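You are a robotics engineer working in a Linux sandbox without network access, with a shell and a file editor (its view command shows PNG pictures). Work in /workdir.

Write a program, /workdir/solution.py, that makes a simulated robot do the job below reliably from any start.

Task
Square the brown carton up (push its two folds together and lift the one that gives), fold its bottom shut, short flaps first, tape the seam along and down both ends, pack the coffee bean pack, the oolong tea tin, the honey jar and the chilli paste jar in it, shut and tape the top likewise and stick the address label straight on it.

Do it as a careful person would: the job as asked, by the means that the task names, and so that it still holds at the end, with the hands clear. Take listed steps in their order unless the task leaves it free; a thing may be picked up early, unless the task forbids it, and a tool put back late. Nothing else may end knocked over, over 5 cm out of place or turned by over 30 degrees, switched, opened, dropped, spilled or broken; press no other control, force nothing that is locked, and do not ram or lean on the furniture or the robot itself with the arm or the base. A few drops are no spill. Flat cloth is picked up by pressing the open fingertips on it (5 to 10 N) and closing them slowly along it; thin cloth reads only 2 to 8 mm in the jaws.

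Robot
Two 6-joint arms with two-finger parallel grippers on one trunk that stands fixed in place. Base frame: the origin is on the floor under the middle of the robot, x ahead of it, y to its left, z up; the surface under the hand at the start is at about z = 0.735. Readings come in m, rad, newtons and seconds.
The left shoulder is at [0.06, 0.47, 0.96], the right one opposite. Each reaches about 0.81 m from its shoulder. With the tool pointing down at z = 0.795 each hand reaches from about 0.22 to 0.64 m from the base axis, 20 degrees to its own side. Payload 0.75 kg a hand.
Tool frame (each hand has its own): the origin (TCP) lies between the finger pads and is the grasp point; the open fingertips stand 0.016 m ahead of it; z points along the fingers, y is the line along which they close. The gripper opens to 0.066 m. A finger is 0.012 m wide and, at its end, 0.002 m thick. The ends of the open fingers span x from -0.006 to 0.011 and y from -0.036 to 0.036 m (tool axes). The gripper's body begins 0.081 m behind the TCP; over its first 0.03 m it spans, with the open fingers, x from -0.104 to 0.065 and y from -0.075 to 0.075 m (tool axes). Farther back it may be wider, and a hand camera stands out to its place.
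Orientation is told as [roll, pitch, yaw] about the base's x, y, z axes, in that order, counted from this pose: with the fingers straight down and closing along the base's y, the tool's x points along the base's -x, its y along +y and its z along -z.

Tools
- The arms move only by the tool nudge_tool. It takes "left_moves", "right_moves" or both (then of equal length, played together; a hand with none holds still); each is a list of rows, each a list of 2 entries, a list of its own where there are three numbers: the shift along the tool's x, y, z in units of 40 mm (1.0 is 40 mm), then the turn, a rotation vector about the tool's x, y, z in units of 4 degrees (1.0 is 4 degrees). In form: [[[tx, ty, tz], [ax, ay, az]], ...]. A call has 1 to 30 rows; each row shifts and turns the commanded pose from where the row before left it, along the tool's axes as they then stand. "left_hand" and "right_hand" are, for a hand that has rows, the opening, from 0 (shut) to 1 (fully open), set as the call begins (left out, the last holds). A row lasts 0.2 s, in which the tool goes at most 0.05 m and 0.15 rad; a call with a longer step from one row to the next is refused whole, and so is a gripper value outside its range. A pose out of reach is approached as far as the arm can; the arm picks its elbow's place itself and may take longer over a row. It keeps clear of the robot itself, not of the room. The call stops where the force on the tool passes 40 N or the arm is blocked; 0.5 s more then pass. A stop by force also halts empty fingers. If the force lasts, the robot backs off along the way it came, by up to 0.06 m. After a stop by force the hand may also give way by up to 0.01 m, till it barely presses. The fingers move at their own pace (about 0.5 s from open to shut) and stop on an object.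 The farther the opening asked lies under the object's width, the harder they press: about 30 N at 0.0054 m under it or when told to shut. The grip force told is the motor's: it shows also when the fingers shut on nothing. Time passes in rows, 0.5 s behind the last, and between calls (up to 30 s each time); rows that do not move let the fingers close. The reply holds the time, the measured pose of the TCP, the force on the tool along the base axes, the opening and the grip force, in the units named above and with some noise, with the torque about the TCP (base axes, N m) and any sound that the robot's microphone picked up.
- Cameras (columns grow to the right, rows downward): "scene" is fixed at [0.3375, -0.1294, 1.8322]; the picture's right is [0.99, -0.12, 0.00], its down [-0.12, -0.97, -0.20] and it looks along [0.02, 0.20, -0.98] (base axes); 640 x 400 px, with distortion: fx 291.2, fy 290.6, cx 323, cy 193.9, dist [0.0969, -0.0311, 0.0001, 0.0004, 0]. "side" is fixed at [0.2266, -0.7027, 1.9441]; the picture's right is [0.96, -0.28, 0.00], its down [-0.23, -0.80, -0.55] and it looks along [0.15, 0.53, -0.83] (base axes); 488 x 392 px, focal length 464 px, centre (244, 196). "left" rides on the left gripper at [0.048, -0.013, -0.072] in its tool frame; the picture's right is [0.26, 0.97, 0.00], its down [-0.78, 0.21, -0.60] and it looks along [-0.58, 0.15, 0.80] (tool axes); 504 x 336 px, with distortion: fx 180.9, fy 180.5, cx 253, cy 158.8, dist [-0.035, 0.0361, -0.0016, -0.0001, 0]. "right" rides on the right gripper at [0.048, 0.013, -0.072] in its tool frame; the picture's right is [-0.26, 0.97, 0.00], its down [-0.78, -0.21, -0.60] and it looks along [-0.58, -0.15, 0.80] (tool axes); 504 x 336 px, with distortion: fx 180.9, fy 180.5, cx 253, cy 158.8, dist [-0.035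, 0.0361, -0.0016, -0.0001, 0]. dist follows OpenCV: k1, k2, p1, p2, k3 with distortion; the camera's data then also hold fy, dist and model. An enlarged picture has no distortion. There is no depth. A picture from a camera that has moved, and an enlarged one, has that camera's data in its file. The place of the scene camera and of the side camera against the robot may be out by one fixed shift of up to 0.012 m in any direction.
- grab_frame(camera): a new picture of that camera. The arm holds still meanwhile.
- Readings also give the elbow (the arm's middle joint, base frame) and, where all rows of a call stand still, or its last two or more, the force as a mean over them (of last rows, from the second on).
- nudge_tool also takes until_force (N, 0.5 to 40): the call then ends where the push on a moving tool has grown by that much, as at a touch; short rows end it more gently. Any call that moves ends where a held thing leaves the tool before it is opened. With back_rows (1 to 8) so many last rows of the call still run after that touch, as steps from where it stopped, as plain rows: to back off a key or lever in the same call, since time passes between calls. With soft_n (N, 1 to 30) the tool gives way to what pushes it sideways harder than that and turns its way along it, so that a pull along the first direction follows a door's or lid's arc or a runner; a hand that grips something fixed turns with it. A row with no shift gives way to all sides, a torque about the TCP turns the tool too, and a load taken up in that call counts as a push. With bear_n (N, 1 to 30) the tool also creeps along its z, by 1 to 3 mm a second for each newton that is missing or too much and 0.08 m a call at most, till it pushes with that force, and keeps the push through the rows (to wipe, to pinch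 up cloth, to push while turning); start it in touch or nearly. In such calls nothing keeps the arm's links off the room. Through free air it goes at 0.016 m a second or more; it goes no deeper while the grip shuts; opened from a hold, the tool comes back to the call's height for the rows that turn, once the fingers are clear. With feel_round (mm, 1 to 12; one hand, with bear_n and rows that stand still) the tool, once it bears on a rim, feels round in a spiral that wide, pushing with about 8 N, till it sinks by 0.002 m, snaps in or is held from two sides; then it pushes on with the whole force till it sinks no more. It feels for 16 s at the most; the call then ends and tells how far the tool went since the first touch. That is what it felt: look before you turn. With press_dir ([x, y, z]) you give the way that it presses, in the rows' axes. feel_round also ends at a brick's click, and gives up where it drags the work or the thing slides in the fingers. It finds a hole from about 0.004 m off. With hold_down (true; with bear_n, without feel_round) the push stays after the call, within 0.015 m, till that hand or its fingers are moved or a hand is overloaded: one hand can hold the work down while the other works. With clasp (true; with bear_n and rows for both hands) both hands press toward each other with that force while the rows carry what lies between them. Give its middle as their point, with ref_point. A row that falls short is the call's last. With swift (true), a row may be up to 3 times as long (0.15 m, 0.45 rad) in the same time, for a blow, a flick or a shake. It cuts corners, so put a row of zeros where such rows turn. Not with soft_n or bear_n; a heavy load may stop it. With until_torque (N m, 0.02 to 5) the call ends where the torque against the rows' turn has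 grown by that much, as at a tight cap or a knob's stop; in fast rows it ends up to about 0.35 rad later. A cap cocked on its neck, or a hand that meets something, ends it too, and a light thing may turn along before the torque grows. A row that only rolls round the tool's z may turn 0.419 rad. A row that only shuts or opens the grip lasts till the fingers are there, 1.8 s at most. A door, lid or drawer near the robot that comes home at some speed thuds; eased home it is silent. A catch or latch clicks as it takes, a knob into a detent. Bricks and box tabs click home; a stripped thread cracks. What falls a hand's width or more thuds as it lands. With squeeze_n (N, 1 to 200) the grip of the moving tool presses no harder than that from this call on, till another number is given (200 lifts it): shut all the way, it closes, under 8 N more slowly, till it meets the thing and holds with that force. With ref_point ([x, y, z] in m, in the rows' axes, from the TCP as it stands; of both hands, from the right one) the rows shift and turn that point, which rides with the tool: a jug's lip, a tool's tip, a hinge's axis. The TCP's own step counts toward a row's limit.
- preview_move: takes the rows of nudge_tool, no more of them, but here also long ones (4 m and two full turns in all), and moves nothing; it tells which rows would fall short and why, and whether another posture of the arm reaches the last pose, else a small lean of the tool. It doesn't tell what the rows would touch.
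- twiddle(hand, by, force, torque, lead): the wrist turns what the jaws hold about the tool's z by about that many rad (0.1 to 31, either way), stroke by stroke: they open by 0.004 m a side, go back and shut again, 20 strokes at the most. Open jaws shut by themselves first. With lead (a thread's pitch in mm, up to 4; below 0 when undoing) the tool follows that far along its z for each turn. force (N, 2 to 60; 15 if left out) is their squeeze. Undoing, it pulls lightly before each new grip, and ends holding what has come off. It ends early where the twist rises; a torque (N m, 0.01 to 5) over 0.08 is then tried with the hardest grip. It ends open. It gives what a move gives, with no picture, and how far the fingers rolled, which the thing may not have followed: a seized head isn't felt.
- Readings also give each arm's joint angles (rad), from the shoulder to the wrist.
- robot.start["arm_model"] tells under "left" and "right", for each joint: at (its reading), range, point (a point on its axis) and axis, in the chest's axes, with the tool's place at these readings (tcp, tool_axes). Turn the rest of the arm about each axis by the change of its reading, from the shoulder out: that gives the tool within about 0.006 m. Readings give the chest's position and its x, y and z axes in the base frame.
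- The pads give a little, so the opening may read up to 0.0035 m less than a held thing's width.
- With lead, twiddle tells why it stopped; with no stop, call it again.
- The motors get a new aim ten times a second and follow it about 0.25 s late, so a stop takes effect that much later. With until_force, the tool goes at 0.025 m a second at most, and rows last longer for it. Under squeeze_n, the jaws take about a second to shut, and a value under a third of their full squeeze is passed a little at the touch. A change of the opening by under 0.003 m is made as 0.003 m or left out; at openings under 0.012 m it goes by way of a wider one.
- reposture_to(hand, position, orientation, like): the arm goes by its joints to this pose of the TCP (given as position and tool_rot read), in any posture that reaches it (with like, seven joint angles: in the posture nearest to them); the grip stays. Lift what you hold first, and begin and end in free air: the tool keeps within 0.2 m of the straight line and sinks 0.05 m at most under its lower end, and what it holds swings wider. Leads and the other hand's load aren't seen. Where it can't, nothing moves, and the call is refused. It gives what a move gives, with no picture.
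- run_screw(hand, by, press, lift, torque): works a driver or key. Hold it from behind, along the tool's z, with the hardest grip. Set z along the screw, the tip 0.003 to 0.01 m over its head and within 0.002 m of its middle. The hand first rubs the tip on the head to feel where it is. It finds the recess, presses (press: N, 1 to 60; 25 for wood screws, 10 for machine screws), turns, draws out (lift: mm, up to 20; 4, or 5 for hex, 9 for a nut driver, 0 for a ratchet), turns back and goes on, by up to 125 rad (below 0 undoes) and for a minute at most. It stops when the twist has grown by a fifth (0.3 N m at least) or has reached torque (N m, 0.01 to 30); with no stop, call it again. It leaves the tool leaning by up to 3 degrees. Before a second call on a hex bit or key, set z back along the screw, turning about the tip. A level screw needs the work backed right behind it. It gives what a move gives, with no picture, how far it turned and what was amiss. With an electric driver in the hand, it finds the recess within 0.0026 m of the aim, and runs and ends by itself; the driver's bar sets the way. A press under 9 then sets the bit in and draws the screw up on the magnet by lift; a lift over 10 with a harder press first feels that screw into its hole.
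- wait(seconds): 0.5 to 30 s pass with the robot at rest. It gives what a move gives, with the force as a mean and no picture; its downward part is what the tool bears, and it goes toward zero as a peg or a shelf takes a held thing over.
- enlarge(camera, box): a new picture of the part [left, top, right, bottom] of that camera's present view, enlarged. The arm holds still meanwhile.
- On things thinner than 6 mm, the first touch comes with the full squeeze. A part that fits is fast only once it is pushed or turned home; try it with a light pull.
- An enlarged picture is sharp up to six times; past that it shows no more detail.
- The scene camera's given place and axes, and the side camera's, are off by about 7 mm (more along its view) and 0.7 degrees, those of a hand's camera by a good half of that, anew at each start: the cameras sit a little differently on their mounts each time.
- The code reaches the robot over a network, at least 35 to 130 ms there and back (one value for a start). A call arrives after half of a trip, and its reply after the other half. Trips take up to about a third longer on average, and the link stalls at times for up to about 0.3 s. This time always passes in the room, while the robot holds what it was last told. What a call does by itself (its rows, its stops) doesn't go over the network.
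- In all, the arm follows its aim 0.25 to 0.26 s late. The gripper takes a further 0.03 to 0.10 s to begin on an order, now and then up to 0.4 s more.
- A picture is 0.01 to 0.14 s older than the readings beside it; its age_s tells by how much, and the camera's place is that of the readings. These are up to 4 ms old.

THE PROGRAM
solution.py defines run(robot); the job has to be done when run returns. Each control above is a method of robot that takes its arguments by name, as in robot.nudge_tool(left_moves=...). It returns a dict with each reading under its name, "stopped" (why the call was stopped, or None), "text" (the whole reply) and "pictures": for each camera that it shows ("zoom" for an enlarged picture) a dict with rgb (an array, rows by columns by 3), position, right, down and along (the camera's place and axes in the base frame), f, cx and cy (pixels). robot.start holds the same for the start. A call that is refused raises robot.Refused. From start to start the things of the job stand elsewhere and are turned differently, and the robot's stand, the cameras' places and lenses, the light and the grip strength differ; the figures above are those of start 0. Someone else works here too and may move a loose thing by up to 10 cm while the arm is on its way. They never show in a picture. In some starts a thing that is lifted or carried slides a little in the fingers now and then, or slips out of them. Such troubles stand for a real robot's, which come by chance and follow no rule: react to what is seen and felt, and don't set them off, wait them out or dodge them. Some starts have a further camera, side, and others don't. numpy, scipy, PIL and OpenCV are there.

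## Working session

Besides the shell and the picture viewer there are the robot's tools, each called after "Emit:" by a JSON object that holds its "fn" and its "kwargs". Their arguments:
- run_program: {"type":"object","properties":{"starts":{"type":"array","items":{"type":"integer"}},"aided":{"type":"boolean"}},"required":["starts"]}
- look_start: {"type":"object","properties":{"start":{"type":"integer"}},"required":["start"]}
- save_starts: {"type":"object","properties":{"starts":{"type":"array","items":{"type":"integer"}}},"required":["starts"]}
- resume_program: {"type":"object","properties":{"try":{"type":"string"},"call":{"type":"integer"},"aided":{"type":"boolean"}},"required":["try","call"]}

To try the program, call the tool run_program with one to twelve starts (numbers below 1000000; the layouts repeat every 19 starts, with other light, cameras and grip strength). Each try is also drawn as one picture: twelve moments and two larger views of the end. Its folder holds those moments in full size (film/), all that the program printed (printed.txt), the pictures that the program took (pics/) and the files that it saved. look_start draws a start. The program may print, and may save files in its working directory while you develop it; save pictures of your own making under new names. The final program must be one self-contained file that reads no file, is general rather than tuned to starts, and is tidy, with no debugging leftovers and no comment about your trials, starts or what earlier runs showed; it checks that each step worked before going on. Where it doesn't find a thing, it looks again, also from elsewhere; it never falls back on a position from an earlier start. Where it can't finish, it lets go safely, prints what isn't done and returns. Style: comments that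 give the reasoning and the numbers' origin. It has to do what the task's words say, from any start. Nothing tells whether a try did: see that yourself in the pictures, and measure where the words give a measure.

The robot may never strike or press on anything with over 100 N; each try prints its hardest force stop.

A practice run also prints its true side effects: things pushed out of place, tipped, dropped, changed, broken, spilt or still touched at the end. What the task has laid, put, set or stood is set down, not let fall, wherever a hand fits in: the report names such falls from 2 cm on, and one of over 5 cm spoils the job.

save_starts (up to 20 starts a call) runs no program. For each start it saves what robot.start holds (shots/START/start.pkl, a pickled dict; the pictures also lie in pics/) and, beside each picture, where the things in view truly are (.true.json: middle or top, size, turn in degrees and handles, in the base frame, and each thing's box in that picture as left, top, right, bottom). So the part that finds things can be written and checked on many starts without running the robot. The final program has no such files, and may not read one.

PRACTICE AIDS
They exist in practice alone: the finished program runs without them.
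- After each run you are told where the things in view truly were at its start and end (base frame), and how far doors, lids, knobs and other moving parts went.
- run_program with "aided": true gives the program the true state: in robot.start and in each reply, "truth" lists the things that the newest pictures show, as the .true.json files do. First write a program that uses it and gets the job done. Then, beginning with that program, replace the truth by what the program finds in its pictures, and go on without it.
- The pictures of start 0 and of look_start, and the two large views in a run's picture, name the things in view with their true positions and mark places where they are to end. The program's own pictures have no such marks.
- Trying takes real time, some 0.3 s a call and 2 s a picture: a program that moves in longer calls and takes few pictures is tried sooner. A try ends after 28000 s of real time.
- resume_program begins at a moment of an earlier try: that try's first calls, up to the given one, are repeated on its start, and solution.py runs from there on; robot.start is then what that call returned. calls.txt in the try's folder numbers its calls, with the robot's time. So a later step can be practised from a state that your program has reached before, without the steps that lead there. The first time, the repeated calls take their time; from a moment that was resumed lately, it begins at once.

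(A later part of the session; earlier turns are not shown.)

```bash
cd /workdir && sed -n 1,500p src/d_steps.py
```

```text
# --------------------------------------------------------------------- steps
# A step lists options (how a hand leans, which way up it is, ...) and gives the hands' routes for each; the rig takes
# the first that is in reach and clear of the things. A crease takes about 0.2 N m, so a flap takes 3 to 4 N, which is
# more than the empty carton weighs: two pushes have to cancel, or the other hand has to hold it.

ROLLS = ((1, 1), (-1, -1), (1, -1), (-1, 1))        # which way up the left and the right hand may be
BOTTOM_UP, UPRIGHT = 0.912, 0.838   # height of the carton's frame as it stands on its open flaps, and on its bottom
# The label's place on the top. The leaflet shows it along the seam, toward the near edge, and partly on the tape.
LABEL_PLACE = vec(-0.031, 0, CARD), rot_z(np.pi / 2)
# The carried gun, for planning: its roll, handle and nose.
GUN_BALLS = np.array([[0.027 * np.cos(a), 0.027 * np.sin(a), 0, 0.027] for a in np.arange(8) * np.pi / 4]
                     + [[u, -0.026, 0, 0.022] for u in (-0.11, -0.145, -0.175)]
                     + [[0.07, -0.035, 0, 0.025], [0.1, -0.055, 0, 0.022]])
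LEVERED = 0.0236                    # the gun's handle reads 21.6 to 23 mm; more, and it is prising the fingers apart

# Squaring is worked out in a frame on the table, in the middle of the flat carton's left fold. From there its lower
# layer runs to the right: a long wall (0.22 m), which stays on the table, and a short one (0.15 m) that ends at the
# right fold. That fold lies 5 mm higher than the left, so it is the one that gives when the two are pushed together,
# provided the left is held below 3.5 mm. Both short walls then rise, by what is called the wall angle here.
FINGER_ENDS = np.array([[x, y, TIP] for x in (-0.006, 0.007) for y in (-0.035, -0.033, 0.033, 0.035)])
LEFT_CORNER = vec(-0.005, 0.033, TIP)       # the corner of a fingertip with which the left hand holds the left fold
# How the left hand stands there as the wall rises toward it. It begins tilted, so that only that corner is down, and
# then swings round and leans back, out of the wall's way. Columns: wall angle; height, roll, tilt, swing, lean.
AT_FOLD = np.array([(20, 0, -12, 28, 45, 0), (30, 0.003, -8, 28, 60, 4), (45, 0.005, 0, 22, 85, 18),
                    (60, 0.005, 0, 10, 90, 28), (75, 0.005, 0, 0, 90, 35), (88, 0.005, 0, 0, 90, 40)])
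ALONG = 0, -0.03, 0.03              # places along the folds that the hands may take
SQUEEZES = list(product((0, 0.03, 0.06, 0.09), ALONG, (1, -1)))     # shift to the right meanwhile, place, right roll
FORK = 0.04                         # the right hand's opening while it sits astride the raised fold


def left_at_fold(along, angle, gap, least=0.0, late=1.0):
    """The left hand with its corner `gap` from the left fold, and its lowest point `least` or more over the table."""
    low, roll, tilt, swing, lean = (np.interp(angle, AT_FOLD[:, 0], column) for column in AT_FOLD.T[1:])
    lean *= (lean / AT_FOLD[-1, -1]) ** (late - 1)
    across = rot_z(-swing * DEG) @ -Y
    axes = rot_x(-lean * DEG) @ axes_zy(across * np.tan(tilt * DEG) - Z, -across) @ rot_y(roll * DEG)
    return posed(axes, LEFT_CORNER, vec(along, gap, max(low, least) - ((FINGER_ENDS - LEFT_CORNER) @ axes[2]).min()))


def inner_tip(roll):
    """The fingertip of the open right hand that is nearer to the carton."""
    return vec(0, -0.033 * roll, TIP)


def right_fold(along, angle, reach=0.15):
    """The right fold, on its arc round the far end of the lower long wall."""
    return vec(along, -0.22, CARD) + rot_x(-angle * DEG) @ -Y * reach


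def right_at_fold(along, angle, gap, roll):
    """The right hand with one fingertip `gap` from the right fold; its tilt keeps the other off the table."""
    return posed(axes_zx(Y * np.tan(15 * DEG) - Z, -X * roll), inner_tip(roll), right_fold(along, angle, 0.152 + gap))


def at_folds(fold, option, angle, gap, up=0.0):
    """Both hands at the folds. A gap under 0 is a push: the soft arms give about 1 N for each mm of it.

    Where the tray is in the left hand's way, the carton is shifted to the right as it opens."""
    shift, along, roll = option
    fold = shifted(fold, Z * up - Y * shift * max(angle - 25, 0) / 35)
    return {"left": compose(fold, left_at_fold(along, angle, gap)),
            "right": compose(fold, right_at_fold(along, angle, min(gap, -0.008) if angle > 40 else gap, roll))}


def squeezing(fold, option):
    """Down beside the folds, together, up with the right one to 60 degrees, and back to where the card springs to."""
    stops = ((2, 0.008, 0.05), (2, 0.006), (2, -0.007), (20, -0.012), (30, -0.009), (45, -0.004), (60, -0.002),
             (45, -0.005), (30, -0.005), (20, -0.004), (20, 0.008), (20, 0.01, 0.06))
    return by_hand([at_folds(fold, option, *stop) for stop in stops])


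def astride(along, angle, gap, roll, tilt, pitch):
    """The right hand on the raised right fold like a fork: one fingertip on the upper wall, one behind the edge."""
    axes = rot_y(-pitch * DEG) @ axes_zx(Y * np.tan(tilt * DEG) - Z, -X * roll)
    fold = right_fold(along, angle)
    edge = fold + rot_x(-angle * DEG) @ -Z * CARD
    z = fold[2] + CARD - FORK * axes[2, 1] * roll + 0.006 * abs(axes[2, 0])
    slope = min(-axes[1, 2] / axes[2, 2], 1 / np.tan(angle * DEG))
    return posed(axes, vec(0, -FORK / 2 * roll, TIP), vec(along, edge[1] + max(edge[2] - z, 0) * slope - gap, z))


class Opening(NamedTuple):
    """One way of opening the lying carton out, from the frame at its left fold and the angle that its wall has."""

    fold: tuple
    start: float
    shift: float        # how far the carton is pushed to the right meanwhile
    steep: float        # from which wall angle on
    late: float         # over 1, the left hand leans later
    along: float        # the hands' place along the folds
    roll: int           # and the right hand's posture
    tilt: float
    pitch: float

    def fold_at(self, share=1.0):
        """The left fold when that share of the shift is made; the fingers squeeze it in by 4 mm."""
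        return shifted(self.fold, Y * (0.004 - self.shift * share))

    def together(self, rig, angle, down=-1.0, away=0.0, up=0.0):
        """Both hands at a wall angle; the right one presses down with `down` N, so that the carton cannot slide.

        They also push against each other with the up to 4 N that the creases take. `away` and `up` stand them off."""
        angle, steep = max(angle, self.start), max(self.start, self.steep)
        fold = shifted(self.fold_at(np.clip((angle - steep) / max(self.steep + 43 - steep, 5), 0, 1)), Z * up)
        high, slope = np.interp(angle, (22, 42, 60, 90), (0.0055, 0.0095, 0.014, 0.03)), max(angle, 35) * DEG
        left = left_at_fold(self.along, angle, (CARD - (high - CARD) * np.cos(slope)) / np.sin(slope), high, self.late)
        right = astride(self.along, angle, away, self.roll, self.tilt, self.pitch * min(angle / 90, 1) ** 2)
        spring = Y * np.interp(angle, (self.start, 99), (0, 4))
        return {"left": rig.pressing("left", compose(fold, left), -spring),
                "right": rig.pressing("right", compose(fold, right), spring - Z * down)}

    def alone(self, rig, angle, down, more=0.0):
        """The right hand past upright, where the left would be in the wall's way; `more` takes it farther."""
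        arc = right_fold(0, angle) - right_fold(0, 99) + Y * more - Z * (MAX_OPENING - FORK) / 2 * np.sin(self.tilt * DEG)
        pose = shifted(astride(self.along, 99, 0, self.roll, self.tilt, self.pitch), arc)
        return rig.pressing("right", compose(self.fold_at(), pose), Y * 2 * (down > 2) - Z * down)

    def back(self, rig, more=0.0):
        """The right hand's way back with the springing walls, and off them."""
        way = [self.alone(rig, *stop, more) for stop in ((122, 1.5), (110, 1), (98, 0), (90, -1))]
        return way + [shifted(way[-1], Z * 0.045)]

    def routes(self, rig):
        """The creases keep 0.65 of their bend. So the walls go on to 135 degrees, their limit, to rest upright."""
        stops = (0, -1, 0.016, 0.05), (0, -1, 0.016), (0, -1, -0.005), (30, -1, -0.006), (42, 0, -0.003), (56, 0.5), (70, 1.5), (85, 3), (92, 5), (99, 7)
        routes = by_hand([self.together(rig, *stop) for stop in stops])
        routes["left"] += [drawn_back(routes["left"][-1], 0.025), shifted(drawn_back(routes["left"][-1], 0.07), Z * 0.03)]
        routes["right"] += [self.alone(rig, *stop) for stop in ((99, 7), (108, 5), (118, 3.5), (127, 3), (135, 3))] + self.back(rig)
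        return routes


def aimed(head, dip, roll):
    """Tool axes with the fingers toward the heading, dipped under the level, and the camera up (roll 1) or down."""
    return axes_zx(rot_z(head * DEG) @ rot_y(dip * DEG) @ X, roll * Z)


def tip_at(frame, axes, at):
    """The tool's pose with its fingertips at a point; that and the axes are given in the frame."""
    return compose(frame, posed(axes, POINT, at))


def drawn_back(pose, distance):
    return shifted(pose, -pose[1][:, 2] * distance)


def flap_push(top, out, head, along, roll, angles, steepest=50):
    """Shut fingertips that push a flap through the angles, 60 mm from its hinge and shifted by `along`.

    The hand dips more as the flap goes down, so that its body stays over the wall."""
    return [tip_at(top, aimed(head, np.clip(28 + a / 4, 28, steepest), roll),
                   on_flap(out, a, 0.06 - 0.008 * np.clip(a / 90, 0, 1)) + along) for a in angles]


def by_hand(stops):
    """Routes out of a list of stops, each a pose for both hands."""
    return {hand: [stop[hand] for stop in stops] for hand in HANDS}


class Job:
    """The steps, and what has been done so far."""

    def __init__(self, rig, eyes):
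        self.rig, self.eyes = rig, eyes
        self.busy = ()                  # the hands that must stay where they are
        self.looked = None              # what was looked at last, and the robot's time then
        self.grasp = None               # while the gun is held: the tool's pose in its frame
        self.gun_home, self.gun_put_back = None, True
        self.packed, self.strips, self.turns, self.smoothed = [], [], 0, False
        self.twist = 2.5                # by how many degrees the short walls are bent past square when the carton is set down
        self.again = False              # whether the present step has been tried before
        # The right fingertip has to meet its fold within a millimetre in height: each squeeze tries another.
        self.heights = cycle((0, -0.001, 0.0007))

    def look(self, name, wide=False):
        """Finds a thing: with the hands out of the way, else widely with the arms parked, else from a hand's camera."""
        rig, eyes = self.rig, self.eyes
        if self.looked != (name, rig.reading["time"]):
            free = [hand for hand in HANDS if hand not in self.busy]
            for hand in free:
                self.step_aside(hand, name)
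            if wide or not eyes.find(name, eyes.view_of(name, False), False):
                self.park(*free)
                if not eyes.find(name, eyes.view_of(name, True), True) and not any(self.look_from(hand, name) for hand in free):
                    raise Trouble(f"the {name} is not to be found")
            self.looked = name, rig.reading["time"]
        return eyes.carton.top if name == "carton" else eyes.at[name]

    def step_aside(self, hand, name):
        """Takes a hand out to its side if it hides a thing from the scene camera."""
        rig, arm = self.rig, self.rig.arms[hand]

        def hides(q):
            return self.eyes.hides(rig.arm_balls(hand, q), name) > 0.05

        rig.withdraw(hand)
        if not hides(arm.goal):
            return
        for out, back, up in product((0.07, 0.14, 0.22), (0, -0.07), (0.02, 0.07)):
            end = shifted(rig.goal(hand), vec(back, out * SIDE[hand], up))
            track = arm.track(rig.sample({hand: [end]}, 0.035, 0.12)[hand], arm.goal)
            if track and not hides(track[-1]) and rig.gaps(hand, track).min() > 0.015 and rig.follow({hand: track}):
                return
        self.park(hand)

    def look_from(self, hand, name):
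        """Looks for a thing with a hand's camera, from 0.35 m off."""
        rig, eyes = self.rig, self.eyes
        target = eyes.carton.lid()[0][0] if name == "carton" else eyes.at[name][0]
        ahead = place(eyes.cameras.mount[hand], vec(0, -0.14, 0.32))        # in the picture's upper part, over the fingers
        head = heading(target - SHOULDER[hand]) / DEG
        try:
            rig.enter(list(product((70, 55, 40), (1, -1))), lambda option: {hand: [posed(aimed(head, *option), ahead, target)] * 2}, "look")
        except Trouble:
            return False
        view = eyes.close_up(hand)
        return eyes.find(name, view, True, wood_tints(Plan([view], vec(*target[:2], TABLE), (0.3, 0.3))))

    def begin(self, name, options, routes_of, what, opening, skip=()):
        """Looks at a thing and takes the hands to the start of the best of its routes: anew, if it has moved by then.

        The check with the hands over it is the less sure one; where a second look refutes it, it is not made again."""
        seen = None
        for _ in range(4):
            pose = self.look(name)
            option, routes = self.rig.enter(options() if callable(options) else options, partial(routes_of, pose), what, (name, *skip), opening)
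            if seen and apart(seen, pose)[0] < 0.004 or not self.eyes.moved(name, next(iter(routes))):
                self.rig.settle(*routes, rounds=3)
                return pose, option, routes
            seen, self.looked = pose, None
        raise Trouble(f"the {name} does not stay in its place")

    def seen(self):
        """The carton as it is now."""
        self.look("carton")
        return self.eyes.carton

    def play(self, routes, first, last=None, **how):
        """Moves the hands through the stops first..last (not included) of their routes."""
        return self.rig.move({hand: route[first:last] for hand, route in routes.items()}, **how)

    def park(self, *hands):
        """Takes hands out to their own side, where they hide nothing from the scene camera."""
        rig = self.rig
        for hand in hands:
            side = SIDE[hand]
            if norm(rig.goal(hand)[0] - vec(0.14, 0.7 * side, 1.12)) > 0.01:
                rig.enter((0.8, 0, 1.6), lambda yaw: {hand: [(vec(0.14, 0.7 * side, 1.12), rot_z(yaw * side) @ DOWN)] * 2}, "park")

    def get_ready(self):
        """Calibrates arms and cameras against each other, and finds the things."""
        rig, cameras = self.rig, self.eyes.cameras
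        # Until then the hands' places are some centimetres in doubt: they keep over all that stands on the table.
        rig.room.put("all", BASE, (vec(0.6, 0, 0.78), vec(0.6, 1, 0.05)), (vec(0.8, 0, 0.87), vec(0.17, 0.8, 0.17)),
                     (vec(0.8, 0.8, 1), vec(0.31, 0.29, 1)))
        self.park(*HANDS)
        table, heights = self.eyes.take_stock()
        looks = []
        for hand in HANDS:
            for q in cameras.POSTURES:
                if rig.gaps(hand, [q], HANDS)[0] > 0.015:
                    rig.travel(hand, q)
                    looks.append((hand, *cameras.from_hand(hand), rig.arms[hand].way.copy()))
            self.park(hand)
        sights, left = cameras.calibrate(table, heights, looks)
        # Cameras that agree differ by about 0.1 degrees; six views fix an arm's 21 unknowns well enough.
        if left > 0.4 * DEG or min(sum(sight[0] == hand for sight in sights) for hand in HANDS) < 6:
            raise Trouble("the cameras do not agree on where the arms are")
        rig.room.remove("all")
        self.eyes.take_stock()
        for name in self.eyes.unsure:
            self.look(name, wide=True)
        self.gun_home = self.eyes.at["gun"]

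    def work_place(self, taping=False):
        """Where the standing carton is worked on: as near to the middle, 0.4 m ahead, as the other things allow.

        There both arms reach all flaps, and the shoulder can still lift the gun (it cannot beyond 0.65 m). The margins
        are the room that a hand needs beside the carton: to the feeder, the goods, the gun and the table's edge."""
        at = {name: pose[0][1] for name, pose in self.eyes.at.items()}
        height = self.eyes.carton.top[0][2] if not self.eyes.carton.lies() else BOTTOM_UP
        y = max(0.02, at["label"] + 0.4 if height < 0.9 else 0)
        if not taping:
            y = min(y, 0.09, *(at[name] - 0.31 for name in GOODS if name not in self.packed))
        x = max(0.4, self.eyes.corner[0] + 0.085)
        return vec(x, max(y, at["gun"] + 0.2, x - 0.415), height), np.eye(3)

    # ------------------------------------------------------------ squaring

    def make_room(self, good):
        """Slides the flat or barely opened carton, under two fingertips, to where both hands fit at its folds.

        It is left where it is if the merit of squaring it there is `good` or more."""
        rig, eyes, skew = self.rig, self.eyes, self.seen().skew
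        fold = Y * FLAT[1] - Z * FLAT[2], np.eye(3)
        folds = np.array([[x, y, 0, 0] for x in np.linspace(-FLAT[0], FLAT[0], 26) for y in (-FLAT[1], FLAT[1])])
        hands = np.concatenate([balls_at(pose, hand_balls(MAX_OPENING)) for along in ALONG for stop in ((2, 0.006), (30, -0.008))
                                for pose in at_folds(fold, (0, along, 1), *stop).values()])

        def merit(flat):
            at = compose(flat, fold)
            if skew < 83:
                return self.room_to_open(at, skew, 0.7)
            # The squeeze drags the carton about 8 mm away from the robot, and leaves its wall at 17 degrees.
            first = rig.best(SQUEEZES, partial(squeezing, at), ("carton", "table"), MAX_OPENING, 0.7)[0]
            return min(first, self.room_to_open(shifted(at, X * 0.008), 73, min(first, 0.7))) if first > 0 else first

        def gaps(flats, balls):
            return rig.room.gaps(np.array([balls_at(flat, balls) for flat in flats]), ("carton", "table"))

        def fit(flats):
            return np.minimum(gaps(flats, hands).reshape(len(flats), len(ALONG), -1).min(2).max(1), 0.012)

        def target(flat):
            changes = np.array(list(product(np.arange(-4, 6) * 0.015, np.arange(-4, 6) * 0.01, np.arange(-6, 7) * 3 * DEG)))
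            flats = [nudged(flat, change) for change in changes]
            x, yaw = flat[0][0] + changes[:, 0], heading(flat[1][:, 0]) + changes[:, 2]
            # On its way the carton must come no nearer to its neighbours than it is, or than 5 mm.
            room = min(gaps([flat], folds).min(), 0.005)
            brush = np.min([gaps([nudged(flat, change * t) for change in changes], folds).min(1) - room for t in (0.2, 0.4, 0.7, 1)], axis=0)
            worth = (fit(flats) + 3 * np.minimum(brush, 0) - np.abs(np.clip(x, max(0.365, eyes.corner[0] + 0.1), 0.47) - x)
                     - 0.03 * (np.hypot(*changes.T[:2]) + np.abs(x - 0.45) / 2) - 0.005 * (np.abs(changes[:, 2]) + np.abs(yaw)))
            # That is a quick guess. The best places by it are tried with the whole move, and the arms' reach.
            best = -np.inf, flat
            for index in np.argsort(-worth)[:40]:
                if best[0] < worth[index] + 0.0084:
                    best = max(best, (worth[index] + 0.012 * min(merit(flats[index]), 0.7), flats[index]), key=lambda pair: pair[0])
                    if os.environ.get('TARGET'): P('     ', np.round(changes[index] * [1000, 1000, 1 / DEG]), round(worth[index] * 1000, 1), round(merit(flats[index]), 2))  # DEV
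            return best[1]

        def routes_of(_, option):
            dip, rolls = option
            flat, over = eyes.carton.flat(), 0.035 + 0.15 * np.cos(skew * DEG)
            stops = [(flat, over, 0), (flat, 0.006, 0), (flat, -0.001, 3), (to, -0.001, 3), (to, over, 0)]
            return {hand: [rig.pressing(hand, tip_at(BASE, aimed(-55 * side, dip, roll), place(pose, vec(-0.03, 0.15 * side, up + 0.005 - 0.002 * side))), -Z * force)
                           for pose, up, force in stops] for (hand, side), roll in zip(SIDE.items(), rolls)}

        for _ in range(3):
            flat, skew = self.seen().flat(), self.seen().skew
            P('   FIT', fit([flat]), round(merit(flat), 2))  # DEV
            if merit(flat) > good and (flat[0][0] > 0.355 or skew < 83):
                return
            to = target(flat)
            if max(apart(flat, to)) < 0.001:
                return
            P('   SLIDE', np.round((to[0] - flat[0]) * 1000), round((heading(to[1][:, 0]) - heading(flat[1][:, 0])) / DEG), fit([to]))  # DEV
            # The fingertips grip the card only while they stand within 24 degrees of upright.
            _, _, routes = self.begin("carton", list(product((82, 72), ROLLS)), routes_of, "slide the flat carton", 0, ("table",))
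            self.play(routes, 1, 2, step=0.012)
            self.play(routes, 2, 4, step=0.005)
            self.play(routes, 4, step=0.012)
            eyes.expect_lying(compose(to, fold), skew)

    def square(self):
        """Does what is left of squaring up: a skew of over 83 degrees is still flat, and over 55 still low."""
        if self.seen().skew > 83:
            self.make_room(0.55)
        if self.seen().skew > 83:
            self.squeeze(next(self.heights))
            self.park(*HANDS)
        if 55 < self.seen().skew < 83:
            self.make_room(0.1)
        if self.seen().skew < 83:
            self.open_out()

    def squeeze(self, higher):
        """Pushes the folds together and lifts the right one, which gives. That leaves the walls at about 17 degrees.

        The card is 3.5 mm thick, so the fingertips' heights are felt on the table first. The right one goes `higher`."""
        rig, eyes = self.rig, self.eyes
        raised = {hand: 0.0 for hand in HANDS}

        def hands(option, *stop):
            return {hand: shifted(pose, Z * raised[hand]) for hand, pose in at_folds(eyes.carton.left_fold(), option, *stop).items()}

        def routes_of(_, option):
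            routes = squeezing(eyes.carton.left_fold(), option)
            return {hand: [shifted(pose, Z * raised[hand]) for pose in route] for hand, route in routes.items()}

        _, option, _ = self.begin("carton", SQUEEZES, routes_of, "squeeze the folds", MAX_OPENING, ("table",))
        points = {"left": LEFT_CORNER, "right": inner_tip(option[2])}

        def span():
            return norm(np.subtract(*(place(rig.pose(hand), points[hand]) for hand in HANDS)))

        def told():  # DEV
            return round(span() * 1000, 1), *[np.round(rig.miss(hand, points[hand]) * 1000, 1) for hand in HANDS], *[np.round(rig.force(hand)) for hand in HANDS]  # DEV

        # Feel for the table beside both folds; the right fingertip's place is 7.8 mm over it.
        rig.move(hands(option, 2, 0.007, 0.012), step=0.015)
        rig.settle(*HANDS)
        touch = hands(option, 2, 0.006)
        touch["right"] = shifted(touch["right"], -Z * 0.0078)
        rig.move({hand: shifted(pose, -Z * 0.004) for hand, pose in touch.items()}, step=0.005)
        for hand, more in (("left", 0.0005), ("right", higher)):
            raised[hand] = np.clip(place(rig.pose(hand), points[hand])[2] - place(touch[hand], points[hand])[2], -0.003, 0.003) + more
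        rig.move(hands(option, 2, 0.003), step=0.005)
        for hand in HANDS:
            rig.settle(hand, point=points[hand], within=vec(0.002, 0.0015, 0.0006), rounds=8)
        P('   SET', np.round([raised[hand] * 1000 for hand in HANDS], 1), *told())  # DEV
        # Close in on the folds, 0.372 m apart. Then push 5 mm harder each time, with the right fingertip lifting, till
        # the span shrinks by more than the card gives. Under 0.361 m a fingertip has slid over; 27 N are all it should take.
        rig.swivel({hand: -eyes.carton.top[1][:, 1] * side * 0.01 for hand, side in SIDE.items()})
        flat = span()
        P('   FLAT', *told())  # DEV
        if DRY: flat = 0.37  # DEV
        push, opened = 0.007, False
        while not opened and flat > 0.361 and push < 0.04 and abs(rig.force("right")[1]) < 27:
            push += 0.005
            raised["left"] += 0.001 + np.clip((rig.force("left")[2] - 6) / 3000, -0.002, 0.005)
            try:
                for angle in (8, 20):
                    rig.move(hands(option, angle, -push), step=0.008)
            except Stop:
                break
            P('   PUSH', round(push * 1000), round(raised["left"] * 1000, 1), *told())  # DEV
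            opened = flat - span() > 0.0023
            if DRY: opened, flat = True, span() + 0.005  # DEV
        self.eyes.note("20")  # DEV
        raised["left"] = 0.0
        if opened and flat - span() < 0.02:
            routes = routes_of(None, option)
            self.play(routes, 3, 7, step=0.006)
            self.eyes.note("60")  # DEV
            self.play(routes, 7, step=0.008)
            eyes.expect_lying(eyes.carton.left_fold(), 70)
        else:
            rig.move(by_hand([hands(option, *stop) for stop in ((12, -0.008), (1, -0.005), (2, 0.006), (2, 0.008, 0.05))]), step=0.006)

    def openings(self, fold, skew):
        """The ways of opening the carton out that are worth trying, those that end near the work place first."""
        walls = np.array([[x, y + np.cos(angle * DEG) * r, np.sin(angle * DEG) * r, 0.012] for y, angle in ((0, 43), (-0.22, 100))
                          for x in np.linspace(-0.13, 0.13, 10) for r in np.linspace(0.03, 0.155, 7)])

        def is_free(shift):
            there = shifted(fold, Y * (0.004 - shift))
            return there[0][1] > 0.03 and self.rig.room.gaps(balls_at(there, walls), ("carton", "table")).min() > 0

        wanted = fold[0][1] - 0.11 - self.work_place()[0][1]
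        shifts = sorted(filter(is_free, np.arange(0, 0.125, 0.015)), key=lambda s: abs(s - wanted)) or [0.06]
        return [Opening(fold, np.clip(90 - skew, 10, 80), shift, steep, late, along, *right)
                for steep, late in ((42, 1), (28, 1), (28, 3.5)) for shift in shifts for along in ALONG
                for right in ((1, 20, 12), (1, 20, 25), (1, 28, 25), (1, 22, 0), (-1, 22, 25))]

    def room_to_open(self, fold, skew, enough):
        options = [way for way in self.openings(fold, skew) if way.pitch == 12 or way.tilt == 28]
        return self.rig.best(options, lambda way: way.routes(self.rig), ("carton", "table"), MAX_OPENING, enough)[0]

    def open_out(self):
        """Raises the walls with both hands, and then bends them past upright with the right one."""
        rig, eyes = self.rig, self.eyes
        _, way, routes = self.begin("carton", lambda: self.openings(eyes.carton.left_fold(), eyes.carton.skew),
                                    lambda _, way: way.routes(rig), "open the carton out", MAX_OPENING, ("table",))
        self.play(routes, 1, 2, step=0.012, opening={"right": FORK})
        rig.settle(*HANDS, point=LEFT_CORNER, within=0.001)
        self.eyes.note("42")  # DEV
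        self.play(routes, 2, 10, step=0.006)
        rig.move({"right": routes["right"][10]}, step=0.003, opening={"right": MAX_OPENING})
        self.eyes.note("42")  # DEV
        rig.move({"left": routes["left"][10:]}, step=0.012)
        eyes.expect_lying(way.fold_at(), -5)
        self.park("left")
        self.eyes.note("alone")  # DEV
        if DRY: rig.miss = lambda *_: vec(0, 0, 1)  # DEV
        # The upright walls bear the right hand well over its goal. If it has sunk to that, it has lost the fold.
        if rig.miss("right")[2] < 0.005:
            rig.move({"right": shifted(rig.goal("right"), Z * 0.06)})
            eyes.expect_lying(way.fold_at(), 65)
            return
        rig.move({"right": routes["right"][11:15]}, step=0.006)
        if DRY: del rig.miss  # DEV
        # The carton may have slid ahead of the hand, which goes on till it is as low as walls at 133 degrees let it.
        more = 0.0
        while rig.pose("right")[0][2] > way.alone(rig, 133, 0)[0][2] and more < 0.04:
            if DRY: break  # DEV
            more += 0.007
            rig.move({"right": way.alone(rig, 135, 3, more)}, step=0.005)
        P('   MORE', more, round((rig.pose("right")[0][2] - way.alone(rig, 135, 0)[0][2]) * 1000, 1))  # DEV
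        self.eyes.note("137")  # DEV
        rig.move({"right": way.back(rig, more)}, step=0.007)
        eyes.expect_lying(shifted(way.fold_at(), Y * (more + 0.01)), 3)

    def line_up(self):
        """Pushes the lying carton by its upper flap's edge to where the hands have room between it and the robot."""
        def plan(top):
            shift = 0.462 - 0.05 * (top[0][1] + LONG) - top[0][0]
            return [(-X, Y * 0.07), (-X, -Y * 0.07)], -heading(top[1][:, 0]), X * max(shift, 0.004)

        for _ in range(3):
            _, askew, shift = plan(self.seen().lid()[0])
            if shift[0] < 0.008 and abs(askew) < 7 * DEG:
                return
            self.push(plan)

    # --------------------------------------------------------------- flaps

    def fold_short(self, start=-25):
        """Two fingertips push both short flaps in, 7 degrees past level. They spring back to about 46 degrees."""
        def routes_of(top, rolls):
```

```bash
cd /workdir && sed -n 500,640p src/d_steps.py
```

```text
        def routes_of(top, rolls):
            return {hand: flap_push(top, Y * side, -90 * side, 0, roll, (start, 0, 30, 60, 90, 97, 70, 25), 45)
                    for (hand, side), roll in zip(SIDE.items(), rolls)}

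        _, _, routes = self.begin("carton", ROLLS, routes_of, "fold the short flaps", 0)
        self.play(routes, 1, 6, step=0.01)
        self.play(routes, 6, step=0.015)
        self.eyes.expect(upper=(*self.eyes.carton.upper[:2], 46, 46))

    def fold_long(self):
        """Folds the long flaps over the short ones. They spring back to about 48 degrees, and hold the short ones down.

        A long flap jams on short ones that stand higher than 86 degrees, and there is no third hand. So the right hand
        holds the right short flap down. The left takes the far flap between its fingers, the inner one holding the left
        short flap down, and turns it in to 41 degrees, where its edge keeps both short flaps down. The freed right hand
        folds the near flap and holds the carton by it, while the left lets go and pushes the far flap down."""
        rig = self.rig

        def fork(option, short, long=0):
            # The fingers widen toward the camera, so that has to be up, or the inner one would jam on the end wall's edge.
            return with_flap(X, long, posed(aimed(-90, option[0], 1), POINT, on_flap(Y, short, 0.035, 0.006) + X * WIDE))

        def routes_of(top, option):
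            # The right hand keeps 30 mm to the near side, out of the far flap's way, and square to the carton: turned,
            # it would come down on the near flap's corner.
            right = [tip_at(top, aimed(90, 45, option[1]), on_flap(-Y, a, 0.05, 0.006) - X * 0.028) for a in (-10, 36, 66, 92)]
            left = [shifted(fork(option, -10), Y * 0.03)] + [fork(option, *angles) for angles in ((30,), (60,), (87,), (87, 41))]
            routes = {"left": [compose(top, pose) for pose in left], "right": right}
            for hand, side in SIDE.items():
                routes[hand][3] = rig.pressing(hand, routes[hand][3], top[1] @ vec(0, -2 * side, -3))
            return routes

        def over_top(hand):
            return place(rig.pose(hand), POINT)[2] - top[0][2]

        if not self.in_place():
            self.shove()
        if self.again and max(self.seen().upper[:2]) > 12:      # an earlier try has left a long flap leaning inward
            self.bend_long(max(self.seen().upper[:2]), -12)
        top, option, routes = self.begin("carton", list(product((45, 42, 39), (1, -1))), routes_of, "take the far flap", 0.025)
        rig.grip({"right": 0}, rows=1)
        self.play(routes, 1, 4, step=0.008)
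        for _ in range(2):
            if over_top("right") > 0.001:
                rig.move({"right": shifted(rig.goal("right"), -Z * min(over_top("right") + 0.001, 0.007))}, step=0.004)
        rig.take(["left"], CARD)
        self.eyes.note("forked")  # DEV

        def turned(*angles):
            return [compose(top, fork(option, 87, a)) for a in angles]

        def free_left():
            # The inner fingertip sticks in the slot beside the short flap, and comes out only while that is held down.
            rig.release(0.022)
            rig.move({"left": drawn_back(rig.goal("left"), 0.09)}, step=0.012)

        def on_left_flap(option):
            on = tip_at(top, aimed(*option), on_flap(Y, 98, 0.05, 0.006))
            return {"right": [shifted(on, Z * 0.11), on]}

        rig.move({"left": turned(10, 20, 30, 41)}, step=0.005, turn=0.06)
        jams = rig.miss("left")[2] > 0.012      # a jam tips the carton, and that lifts the hand; else it is up to 6 mm high
        if jams:
            self.eyes.note("jam")  # DEV
            rig.move({"left": turned(20, 0)}, step=0.005, turn=0.06)
        rig.move({"right": shifted(rig.goal("right"), top[1] @ vec(-0.01, -0.08, 0.05))}, step=0.015)
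        if jams:
            self.eyes.expect(upper=(0, 0, 130, 50))
            _, routes = rig.enter(list(product((90, 70), (70, 62, 55), (1, -1))), on_left_flap, "hold the short flap", ("left",), 0)
            self.play(routes, 1, step=0.008)
            self.eyes.note("pinned")  # DEV
            free_left()
            self.eyes.note("freed")  # DEV
            rig.move({"right": routes["right"][0]}, step=0.012)
            self.eyes.expect(upper=(0, 0, 48, 48))
            raise Trouble("the far flap jams on the short ones")
        self.eyes.expect(upper=(35, 0, 87, 50))
        self.eyes.note("right off")  # DEV

        def near(option):
            # Opposite the left hand's pinch, or the push would turn the carton in it.
            steepest, head, roll = option
            return {"right": flap_push(top, -X, head, Y * 0.055, roll, (-25, 0, 25, 50, 70, 90), steepest)}

        _, routes = rig.enter(list(product((50, 40), (50, 60, 40, 70), (-1, 1))), near, "fold the near flap", ("carton", "left"), 0)
        rig.settle("right", rounds=3)
        self.play(routes, 1, step=0.008)
        rig.move({"right": shifted(rig.goal("right"), -Z * 0.02)}, step=0.008)
        self.eyes.note("near shut")  # DEV
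        jams = over_top("right") > 0.015
        rig.move({"left": turned(25, 10)}, step=0.008)
        free_left()
        if jams:
            self.eyes.expect(upper=(15, 18, 60, 60))
            raise Trouble("the near flap jams on the short ones")
        self.eyes.expect(upper=(15, 90, 90, 90))

        def far(option):
            return {"left": flap_push(top, X, option[0], Y * 0.088, option[1], (-22, 0, 25, 50, 70, 90, 100))}

        _, pushed = rig.enter([(head, roll) for head in (-110, -100, -90, -80) for roll in (-1, 1)], far, "fold the far flap", ("carton", "right"), 0)
        rig.settle("left", rounds=3)
        self.play(pushed, 1, step=0.008)
        self.eyes.note("far shut")  # DEV
        rig.move({"right": routes["right"][:2:-1], "left": pushed["left"][5:2:-1]}, step=0.012)
        rig.move({hand: shifted(rig.goal(hand), Z * 0.05 + Y * side * 0.05) for hand, side in SIDE.items()})
        self.eyes.expect(upper=(46, 50, 80, 80))
        self.eyes.others = [self.eyes.carton._replace(upper=(15, 15, 80, 80))]

    def bend_long(self, start, end):
        """Two fingertips push the long flaps from the angle `start` to `end`; the pushes cancel, so the carton stays."""
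        sense = np.sign(start - end)

        def routes_of(top, option):
            dip, rolls = option
            # A finger meets the upright flap with its flank, a centimetre behind its tip, and the level one with its tip.
            arc = np.r_[start + 18 * sense, np.linspace(start, end, 5), np.linspace(end, start, 4)[1:3]]
            along = np.minimum.accumulate(np.interp(arc, (-50, 0), (-0.004, 0.008)))
            routes = {hand: [tip_at(top, aimed(-90 * side, dip, roll), on_flap(X * side, a, 0.06, -0.007 * sense) - Y * side * y)
                             for a, y in zip(arc, along)] for (hand, side), roll in zip(SIDE.items(), rolls)}
            return {hand: [drawn_back(route[0], 0.06), *route, drawn_back(route[-1], 0.08)] for hand, route in routes.items()}

        _, _, routes = self.begin("carton", list(product((50, 42, 34), ROLLS)), routes_of, "bend the long flaps", 0)
        self.play(routes, 1, 7, step=0.008)
        self.play(routes, 7, step=0.012)
        self.eyes.expect(upper=(at_rest(end), at_rest(end), *self.eyes.carton.upper[2:]))

    # -------------------------------------------------------------- taping

    def hold(self):
        """The open left hand holds both long flaps shut, near the left end; 18 mm too deep makes the 12 N that they take."""
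        def routes_of(top, option):
            on = tip_at(top, aimed(-90, *option), vec(0, 0.072, CARD))
            return {"left": [shifted(on, Z * 0.075), shifted(on, -Z * 0.018)]}

        _, _, routes = self.begin("carton", [(dip, roll) for dip in (55, 48) for roll in (1, -1)], routes_of, "hold the flaps", MAX_OPENING)
        self.play(routes, 1, step=0.008)
        self.eyes.expect(upper=(90,) * 4)
        self.busy = ("left",)

    @staticmethod
```

```bash
cd /workdir && sed -n 808,960p src/d_steps.py
```

```text
    # ------------------------------------------------------ moving the carton

    def push(self, plan, opening=0):
        """Two fingertips on the walls slide and turn the carton. plan(top) gives the touches, each (wall's normal,
        place along it), the angle and the shift."""
        def routes_of(_, option):
            dip, rolls = option
            top, half = self.eyes.carton.lid()
            touches, angle, shift = plan(top)
            touches = sorted(touches, key=lambda t: -(rot_z(angle / 2) @ top[1] @ (t[0] * half + t[1]))[1])

            def tips(t, gap, up):
                axes = rot_z(angle * t) @ top[1]
                swivel = heading(axes[:, 0]) / DEG if opening else 0
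                return {hand: posed(aimed(swivel - 90 * side, dip, roll), POINT, top[0] + shift * t + Z * up + axes @ (
                            along + out * (half + gap + 0.005 + 0.007 * abs((axes @ out)[0]))))
                        for (hand, side), roll, (out, along) in zip(SIDE.items(), rolls, touches)}

            stops = [(0, 0.012, 0.04), (0, 0.012, -0.018)] + [(t, 0, -0.018) for t in np.linspace(0, 1, 9)]
            return by_hand([tips(*stop) for stop in stops + [(1, 0.012, -0.018), (1, 0.015, 0.04)]])

        top, _, routes = self.begin("carton", [(dip, rolls) for dip in (55, 45, 36, 28) for rolls in ROLLS], routes_of, "move the carton", opening)
        self.play(routes, 1, 3, step=0.015)
        self.play(routes, 3, step=0.012)
        lid = self.eyes.carton.lid()[0]
        _, angle, shift = plan(lid)
        self.eyes.expect(top=(lid[0] + shift + rot_z(angle) @ (top[0] - lid[0]), rot_z(angle) @ top[1]))

    def turn(self, out, yaw, to):
        """Turns the carton to the heading `yaw`, by pushing on two walls like a spanner."""
        def plan(top):
            angle = wrap(yaw - heading(top[1][:, 0]))
            along = np.cross(Z, out) * np.sign(angle) * (0.06 if out[0] else 0.045)
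            return [(out, along), (-out, -along)], angle, (to[0] - top[0]) * (X + Y)

        self.push(plan)

    def turn_round(self):
        """Turns the carton by half a turn, in two strokes. Its frame is then turned back, as it looks the same."""
        to = self.work_place(True)
        if abs(heading(self.look("carton")[1][:, 0])) < 70 * DEG:
            self.turn(X, 100 * DEG, to)
        elif abs(heading(self.eyes.carton.top[1][:, 0])) < 150 * DEG:
            self.turn(Y, np.pi, to)
        if abs(heading(self.look("carton")[1][:, 0])) > 150 * DEG:
            at, axes = self.eyes.carton.top
            self.eyes.carton = self.eyes.carton._replace(top=(at, axes @ rot_z(np.pi)))
            self.turns += 1

    def shove(self, taping=False):
        """Pushes the standing carton to within 15 mm and 6 degrees of the work place: sideways first, then ahead or back."""
        to = self.work_place(taping)

        def off(top):
            return (to[0] - top[0]) * (X + Y), -heading(top[1][:, 0])

        for _ in range(4):
            shift, askew = off(self.look("carton"))
            out = -np.sign(shift[0]) * X
            if abs(askew) > 25 * DEG:
                self.turn(Y, 0, to)
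            elif abs(shift[1]) > 0.015 or abs(askew) > 6 * DEG:
                self.push(lambda top: ([(Y, 0 * X), (-Y, 0 * X)], off(top)[1], off(top)[0] * Y), MAX_OPENING)
            elif abs(shift[0]) > 0.015:
                self.push(lambda top: ([(out, Y * 0.08), (out, -Y * 0.08)], off(top)[1], off(top)[0] * X))
            else:
                return

    def lay_down(self):
        """Takes the carton, which stands on its top flaps, by its end walls and lays it down, those flaps to the robot.

        That is half of turning it over; stand_up does the rest. The shut fingertips clasp the walls, 9 mm too deep,
        near a corner where these are stiff, and tip the carton over the edge of its far flap."""
        rig, at = self.rig, vec(0.47, self.work_place()[0][1], 0)
        pivot = vec(-0.058, 0, -0.026)
        edge = vec(WIDE + CARD / 2, 0, -2 * HALF_HIGH - FLAP)

        def routes_of(top, roll):
            start, end = place(top, edge) * vec(1, 1, 0), vec(at[0] - HALF_HIGH - FLAP, at[1], 0)

            def hands(angle, gap, up):
                t = min(angle / 55, 1)
                axes = rot_z(heading(top[1][:, 0]) * (1 - t))
                middle = start + (end - start) * t + Z * (TABLE + up) + axes @ rot_y(angle * DEG) @ (pivot - edge)
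                return {hand: tip_at((middle, axes), axes_zx(-Y * side - Z * np.tan(6 * DEG), rot_y((angle + roll) * DEG) @ X),
                                     Y * side * (LONG + CARD / 2 + 0.001 + gap)) for hand, side in SIDE.items()}

            stops = [(0, 0.025, 0.03), (0, 0.008, 0), (0, -0.009, 0)] + [(a, -0.009, 0.006) for a in (5, 15, 25, 35, 45, 55)]
            stops += [(a, -0.009, 0.002) for a in (65, 75, 85)] + [(90, -0.009, -0.002), (90, 0.012, 0), (90, 0.02, 0.08)]
            return by_hand([hands(*stop) for stop in stops])

        _, _, routes = self.begin("carton", (0, 30, 45, -30), routes_of, "lay the carton down", 0)
        self.play(routes, 1, 2, step=0.015)
        rig.settle(*HANDS, rounds=2)
        self.play(routes, 2, 3, step=0.005)
        self.play(routes, 3, 9, step=0.008, turn=0.06)
        self.eyes.note("55")  # DEV
        self.play(routes, 9, 13, step=0.008, turn=0.06)
        self.play(routes, 13)
        self.eyes.expect(**lying_at((vec(at[0], at[1] + LONG, TABLE), np.eye(3)), 0), upper=(0,) * 4, lower=(90,) * 4, taped=False)

    @staticmethod
    def pinches(top, lean, across, rolls, back=0.0, angles=0, twist=0):
        """Both hands at the short flaps, 30 mm in from their edges, `across` from the middle and drawn `back`.

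        The fingers lean toward -x of the carton, the flaps are bent by the angles and the end walls turned by the twist."""
        z = -Z * np.cos(lean * DEG) - X * np.sin(lean * DEG)
        return {hand: compose(compose(top, (Y * side * LONG, rot_z(twist * DEG))), shifted(
                    with_flap(Y * side, angle, (vec(across, side * LONG, 0.046) - z * back, axes_zy(z, roll * Y))), -Y * side * LONG))
                for (hand, side), roll, angle in zip(SIDE.items(), rolls, np.broadcast_to(angles, 2))}

    def stand_up(self, height):
        """Pinches the short flaps of the lying carton and stands it up, those flaps on top at `height`.

        It is turned in the air, 18 mm over the table. Where the hands would meet, the flaps are spread a little."""
        rig = self.rig

        def upright(top, x):
            return vec(x, np.clip(self.work_place()[0][1], top[0][1] - 0.05, top[0][1] + 0.05), height), np.eye(3)

        def routes_of(top, option):
            lean, x, spread = option
            end = upright(top, x)

            def carried(t):
                at, axes = between(top, end, t)
                low = (WIDE + CARD / 2) * np.cos(t * np.pi / 2) + (height - TABLE) * np.sin(t * np.pi / 2)
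                return vec(*at[:2], TABLE + low + 0.018), axes

            stops = [(top, 0.06, 0), (top, 0, 0)] + [(carried(t), 0, spread * t) for t in np.linspace(0, 1, 9)]
            return by_hand([self.pinches(box, lean, 0.022, ROLLS[0], *stop) for box, *stop in stops + [(shifted(end, -Z * 0.001), 0, spread)]]
                           + [self.pinches(end, 0, 0, ROLLS[0], back, at_rest(spread)) for back in (0.02, 0.06)])

        places = [x for x in (0.38, 0.36, 0.34, 0.32, 0.3, 0.4) if x > self.eyes.corner[0] + 0.03]
        options = [(lean, x, spread) for spread in (0, -12, -24) for x in places for lean in (27, 20, 35, 14)]
        top, option, routes = self.begin("carton", options, routes_of, "stand the carton up", 0.035)
        self.play(routes, 1, 2, step=0.012)
        rig.settle(*HANDS)
        rig.take(HANDS, CARD)
        self.eyes.others = [self.eyes.carton._replace(top=upright(top, option[1]))]
        self.eyes.note("pinched")  # DEV
        self.play(routes, 2, 11, step=0.015, turn=0.07)
        self.eyes.note("air")  # DEV
        self.play(routes, 11, 12, step=0.004)
        rig.release(0.035)
        self.play(routes, 12, step=0.012)
        self.eyes.expect(top=upright(top, option[1]), upper=(0, 0, at_rest(option[2]), at_rest(option[2])))

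    def carry(self, splay=0):
        """Carries the open carton by its short flaps to the work place, and bends them outward if asked.

        The flaps rub on each other from a skew of 2.6 degrees on, so the hands also twist the rest of the skew out."""
```

```bash
cd /workdir && sed -n 1110,1239p src/d_steps.py; cat src/e_run.py
```

```text
        """Two fingertips stroke the label from its middle to both ends, in three tracks, 8 mm too deep for a few newtons."""
        def routes_of(top, rolls):
            stops = [(x, y, z) for x in (0, -0.027, 0.027) for y, z in ((0.007, 0.008), (0.007, -0.008), (0.052, -0.008), (0.052, 0.008))]
            # Steeper than 50 degrees, the two wrists would meet over the label.
            return {hand: [self.on_label(top, side, 48, roll, *stop) for stop in [(0, 0.012, 0.03), *stops, (0.027, 0.06, 0.06)]]
                    for (hand, side), roll in zip(SIDE.items(), rolls)}

        _, _, routes = self.begin("carton", ROLLS, routes_of, "smooth the label", 0)
        self.play(routes, 1, step=0.008)
        self.smoothed = True
        turn = self.label_turn()
        if turn is None or abs(turn) > 5 * DEG:     # stuck down, it cannot be put right
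            print("Not done: the label does not show straight on the carton.")

    # ----------------------------------------------------------- the whole job

    def let_go(self):
        """After a mishap: puts back what is still held, and takes the hands out of the way."""
        rig = self.rig
        self.busy = ()
        rig.reading = rig.robot.wait(seconds=1)     # fingers that have lost a thing are still closing
        holds = any(map(rig.holds, rig.trail[0] if rig.trail else ()))
        if holds and self.grasp:
            rig.withdraw("left")
            self.return_gun()
        elif rig.trail:
            if holds:
                rig.retrace()
            rig.release(min(max(map(rig.width, rig.trail[0])) + 0.018, MAX_OPENING))
        rig.arms["right"].load, self.grasp = NO_BALLS, None
        rig.back_out()
        self.park(*HANDS)

    def recover(self):
        """After a mishap nothing is taken for granted: the carton is sought anew, and the gun before it is next needed."""
        self.let_go()
        if self.gun_home:
            if "gun" not in self.rig.room.things:
                self.eyes.enter("gun", self.gun_home)
            self.look("carton", wide=True)

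    def attempt(self, what, action, done, tries=3):
        """Does a step till its check holds."""
        upset = False
        for count in range(tries + 1):
            self.again = count > 0
            try:
                if upset:
                    self.recover()
                upset = False
                if self.again and done():
                    return
                if count < tries:
                    action()
            except (Trouble, self.rig.robot.Refused) as trouble:
                print(f"While trying to {what}: {trouble}")
                P('   !! MISHAP', what, trouble); self.eyes.note("mishap")  # DEV
                upset = True
        raise Trouble(f"could not {what}")

    def tape(self, half):
        """Lays one strip, with the carton in its place and its flaps held shut, and puts the gun down to free the hand."""
        self.shove(True)
        self.hold()
        self.take_gun()
        self.strip()
        self.strips.append(half)
        self.return_gun()
        self.eyes.note("taped")  # DEV
        self.gun_is_home()

    def is_taped(self, half):
        """Whether tape shows on the seam's right half. Glare can hide it, so two strips that were heard to run count too."""
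        if half in self.strips:
            self.look("carton")
            return self.eyes.taped_to()[:3].all() or self.strips.count(half) > 1
        return False

    def replace_gun(self):
        if not self.gun_is_home():
            self.take_gun()
            self.return_gun()

    def bring_up(self, height):
        """Stands the lying carton up; if it has sagged meanwhile, it is squared up again first."""
        if self.eyes.carton.skew > 20:
            self.square()
        self.line_up()
        self.stand_up(height)

    def unsplay(self):
        """Bends the spread long flaps upright again. The goods lie under them from here on, out of the hands' way."""
        self.rig.room.remove(*GOODS)
        self.bend_long(-26, 9)

    def in_place(self):
        """Whether the carton stands near enough to the work place for the hands to reach all its flaps."""
        top = self.seen().top
        return norm(top[0] - self.work_place()[0]) < 0.025 and abs(heading(top[1][:, 0])) < 7 * DEG

    def steps(self):
        """The job's steps: what each is called, what does it, what tells that it is done, and at times how often to try.

        The limits for flaps lie between the angle that a flap has before the step and the one it springs back to."""
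        seen = self.seen

        def shutting(end, turns, start):
            first, second = ((partial(self.tape, (end, half)), partial(self.is_taped, (end, half)), 4) for half in (1, 2))
            return [(f"fold the {end}'s short flaps", partial(self.fold_short, start), lambda: min(seen().upper[2:]) > 28),
                    (f"fold the {end}'s long flaps", self.fold_long, lambda: seen().upper[0] > 30, 4),
                    (f"tape the {end}'s seam and one end", *first),
                    (f"turn the carton round for the {end}'s other end", self.turn_round, lambda: self.turns == turns, 5),
                    (f"tape the rest of the {end}'s seam and that end", *second),
                    ("put the tape gun back in its place", self.replace_gun, self.gun_is_home)]

        return [("find the things", self.get_ready, lambda: self.gun_home is not None, 2),
                ("square the carton up", self.square, lambda: seen().skew < 8, 6),
                ("stand it bottom up", partial(self.bring_up, BOTTOM_UP), lambda: not seen().lies()),
                ("set it straight", self.carry, lambda: self.in_place() and abs(seen().skew) < 3),
                *shutting("bottom", 1, -25),
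                ("lay it down", self.lay_down, lambda: seen().lies()),
                ("stand it on its bottom", partial(self.bring_up, UPRIGHT), lambda: not seen().lies()),
                ("spread its short flaps", partial(self.carry, -70), lambda: self.in_place() and max(seen().upper[2:]) < -20),
                ("spread its long flaps", partial(self.bend_long, 0, -70), lambda: max(seen().upper[:2]) < -15),
                *((f"pack the {name}", partial(self.pack, name), lambda name=name: name in self.packed) for name in GOODS),
                ("raise the top's long flaps", self.unsplay, lambda: min(seen().upper[:2]) > -12),
                *shutting("top", 2, -50),
                ("push the carton back for the label", self.shove, self.in_place),
                ("lay the label on", self.stick_label, lambda: "feeder" in self.rig.room.things and self.label_turn() is not None),
                ("smooth the label down", self.smooth_label, lambda: self.smoothed)]


def run(robot):
    """Does the steps in their order. If one cannot be done, says what is left; either way the hands are taken clear."""
    rig = Rig(robot)
    job = Job(rig, Eyes(rig))
    steps = job.steps()
    try:
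        while steps:
            job.attempt(*steps[0])
            steps.pop(0)
    except Exception as trouble:        # whatever has gone wrong, the hands are still to be freed
        print(f"Stopped: {trouble}. Not done: {'; '.join(step[0] for step in steps)}.")
    for _ in range(3):
        try:
            return job.let_go()
        except (Trouble, robot.Refused) as trouble:
            print(f"While trying to take the hands away: {trouble}")
```

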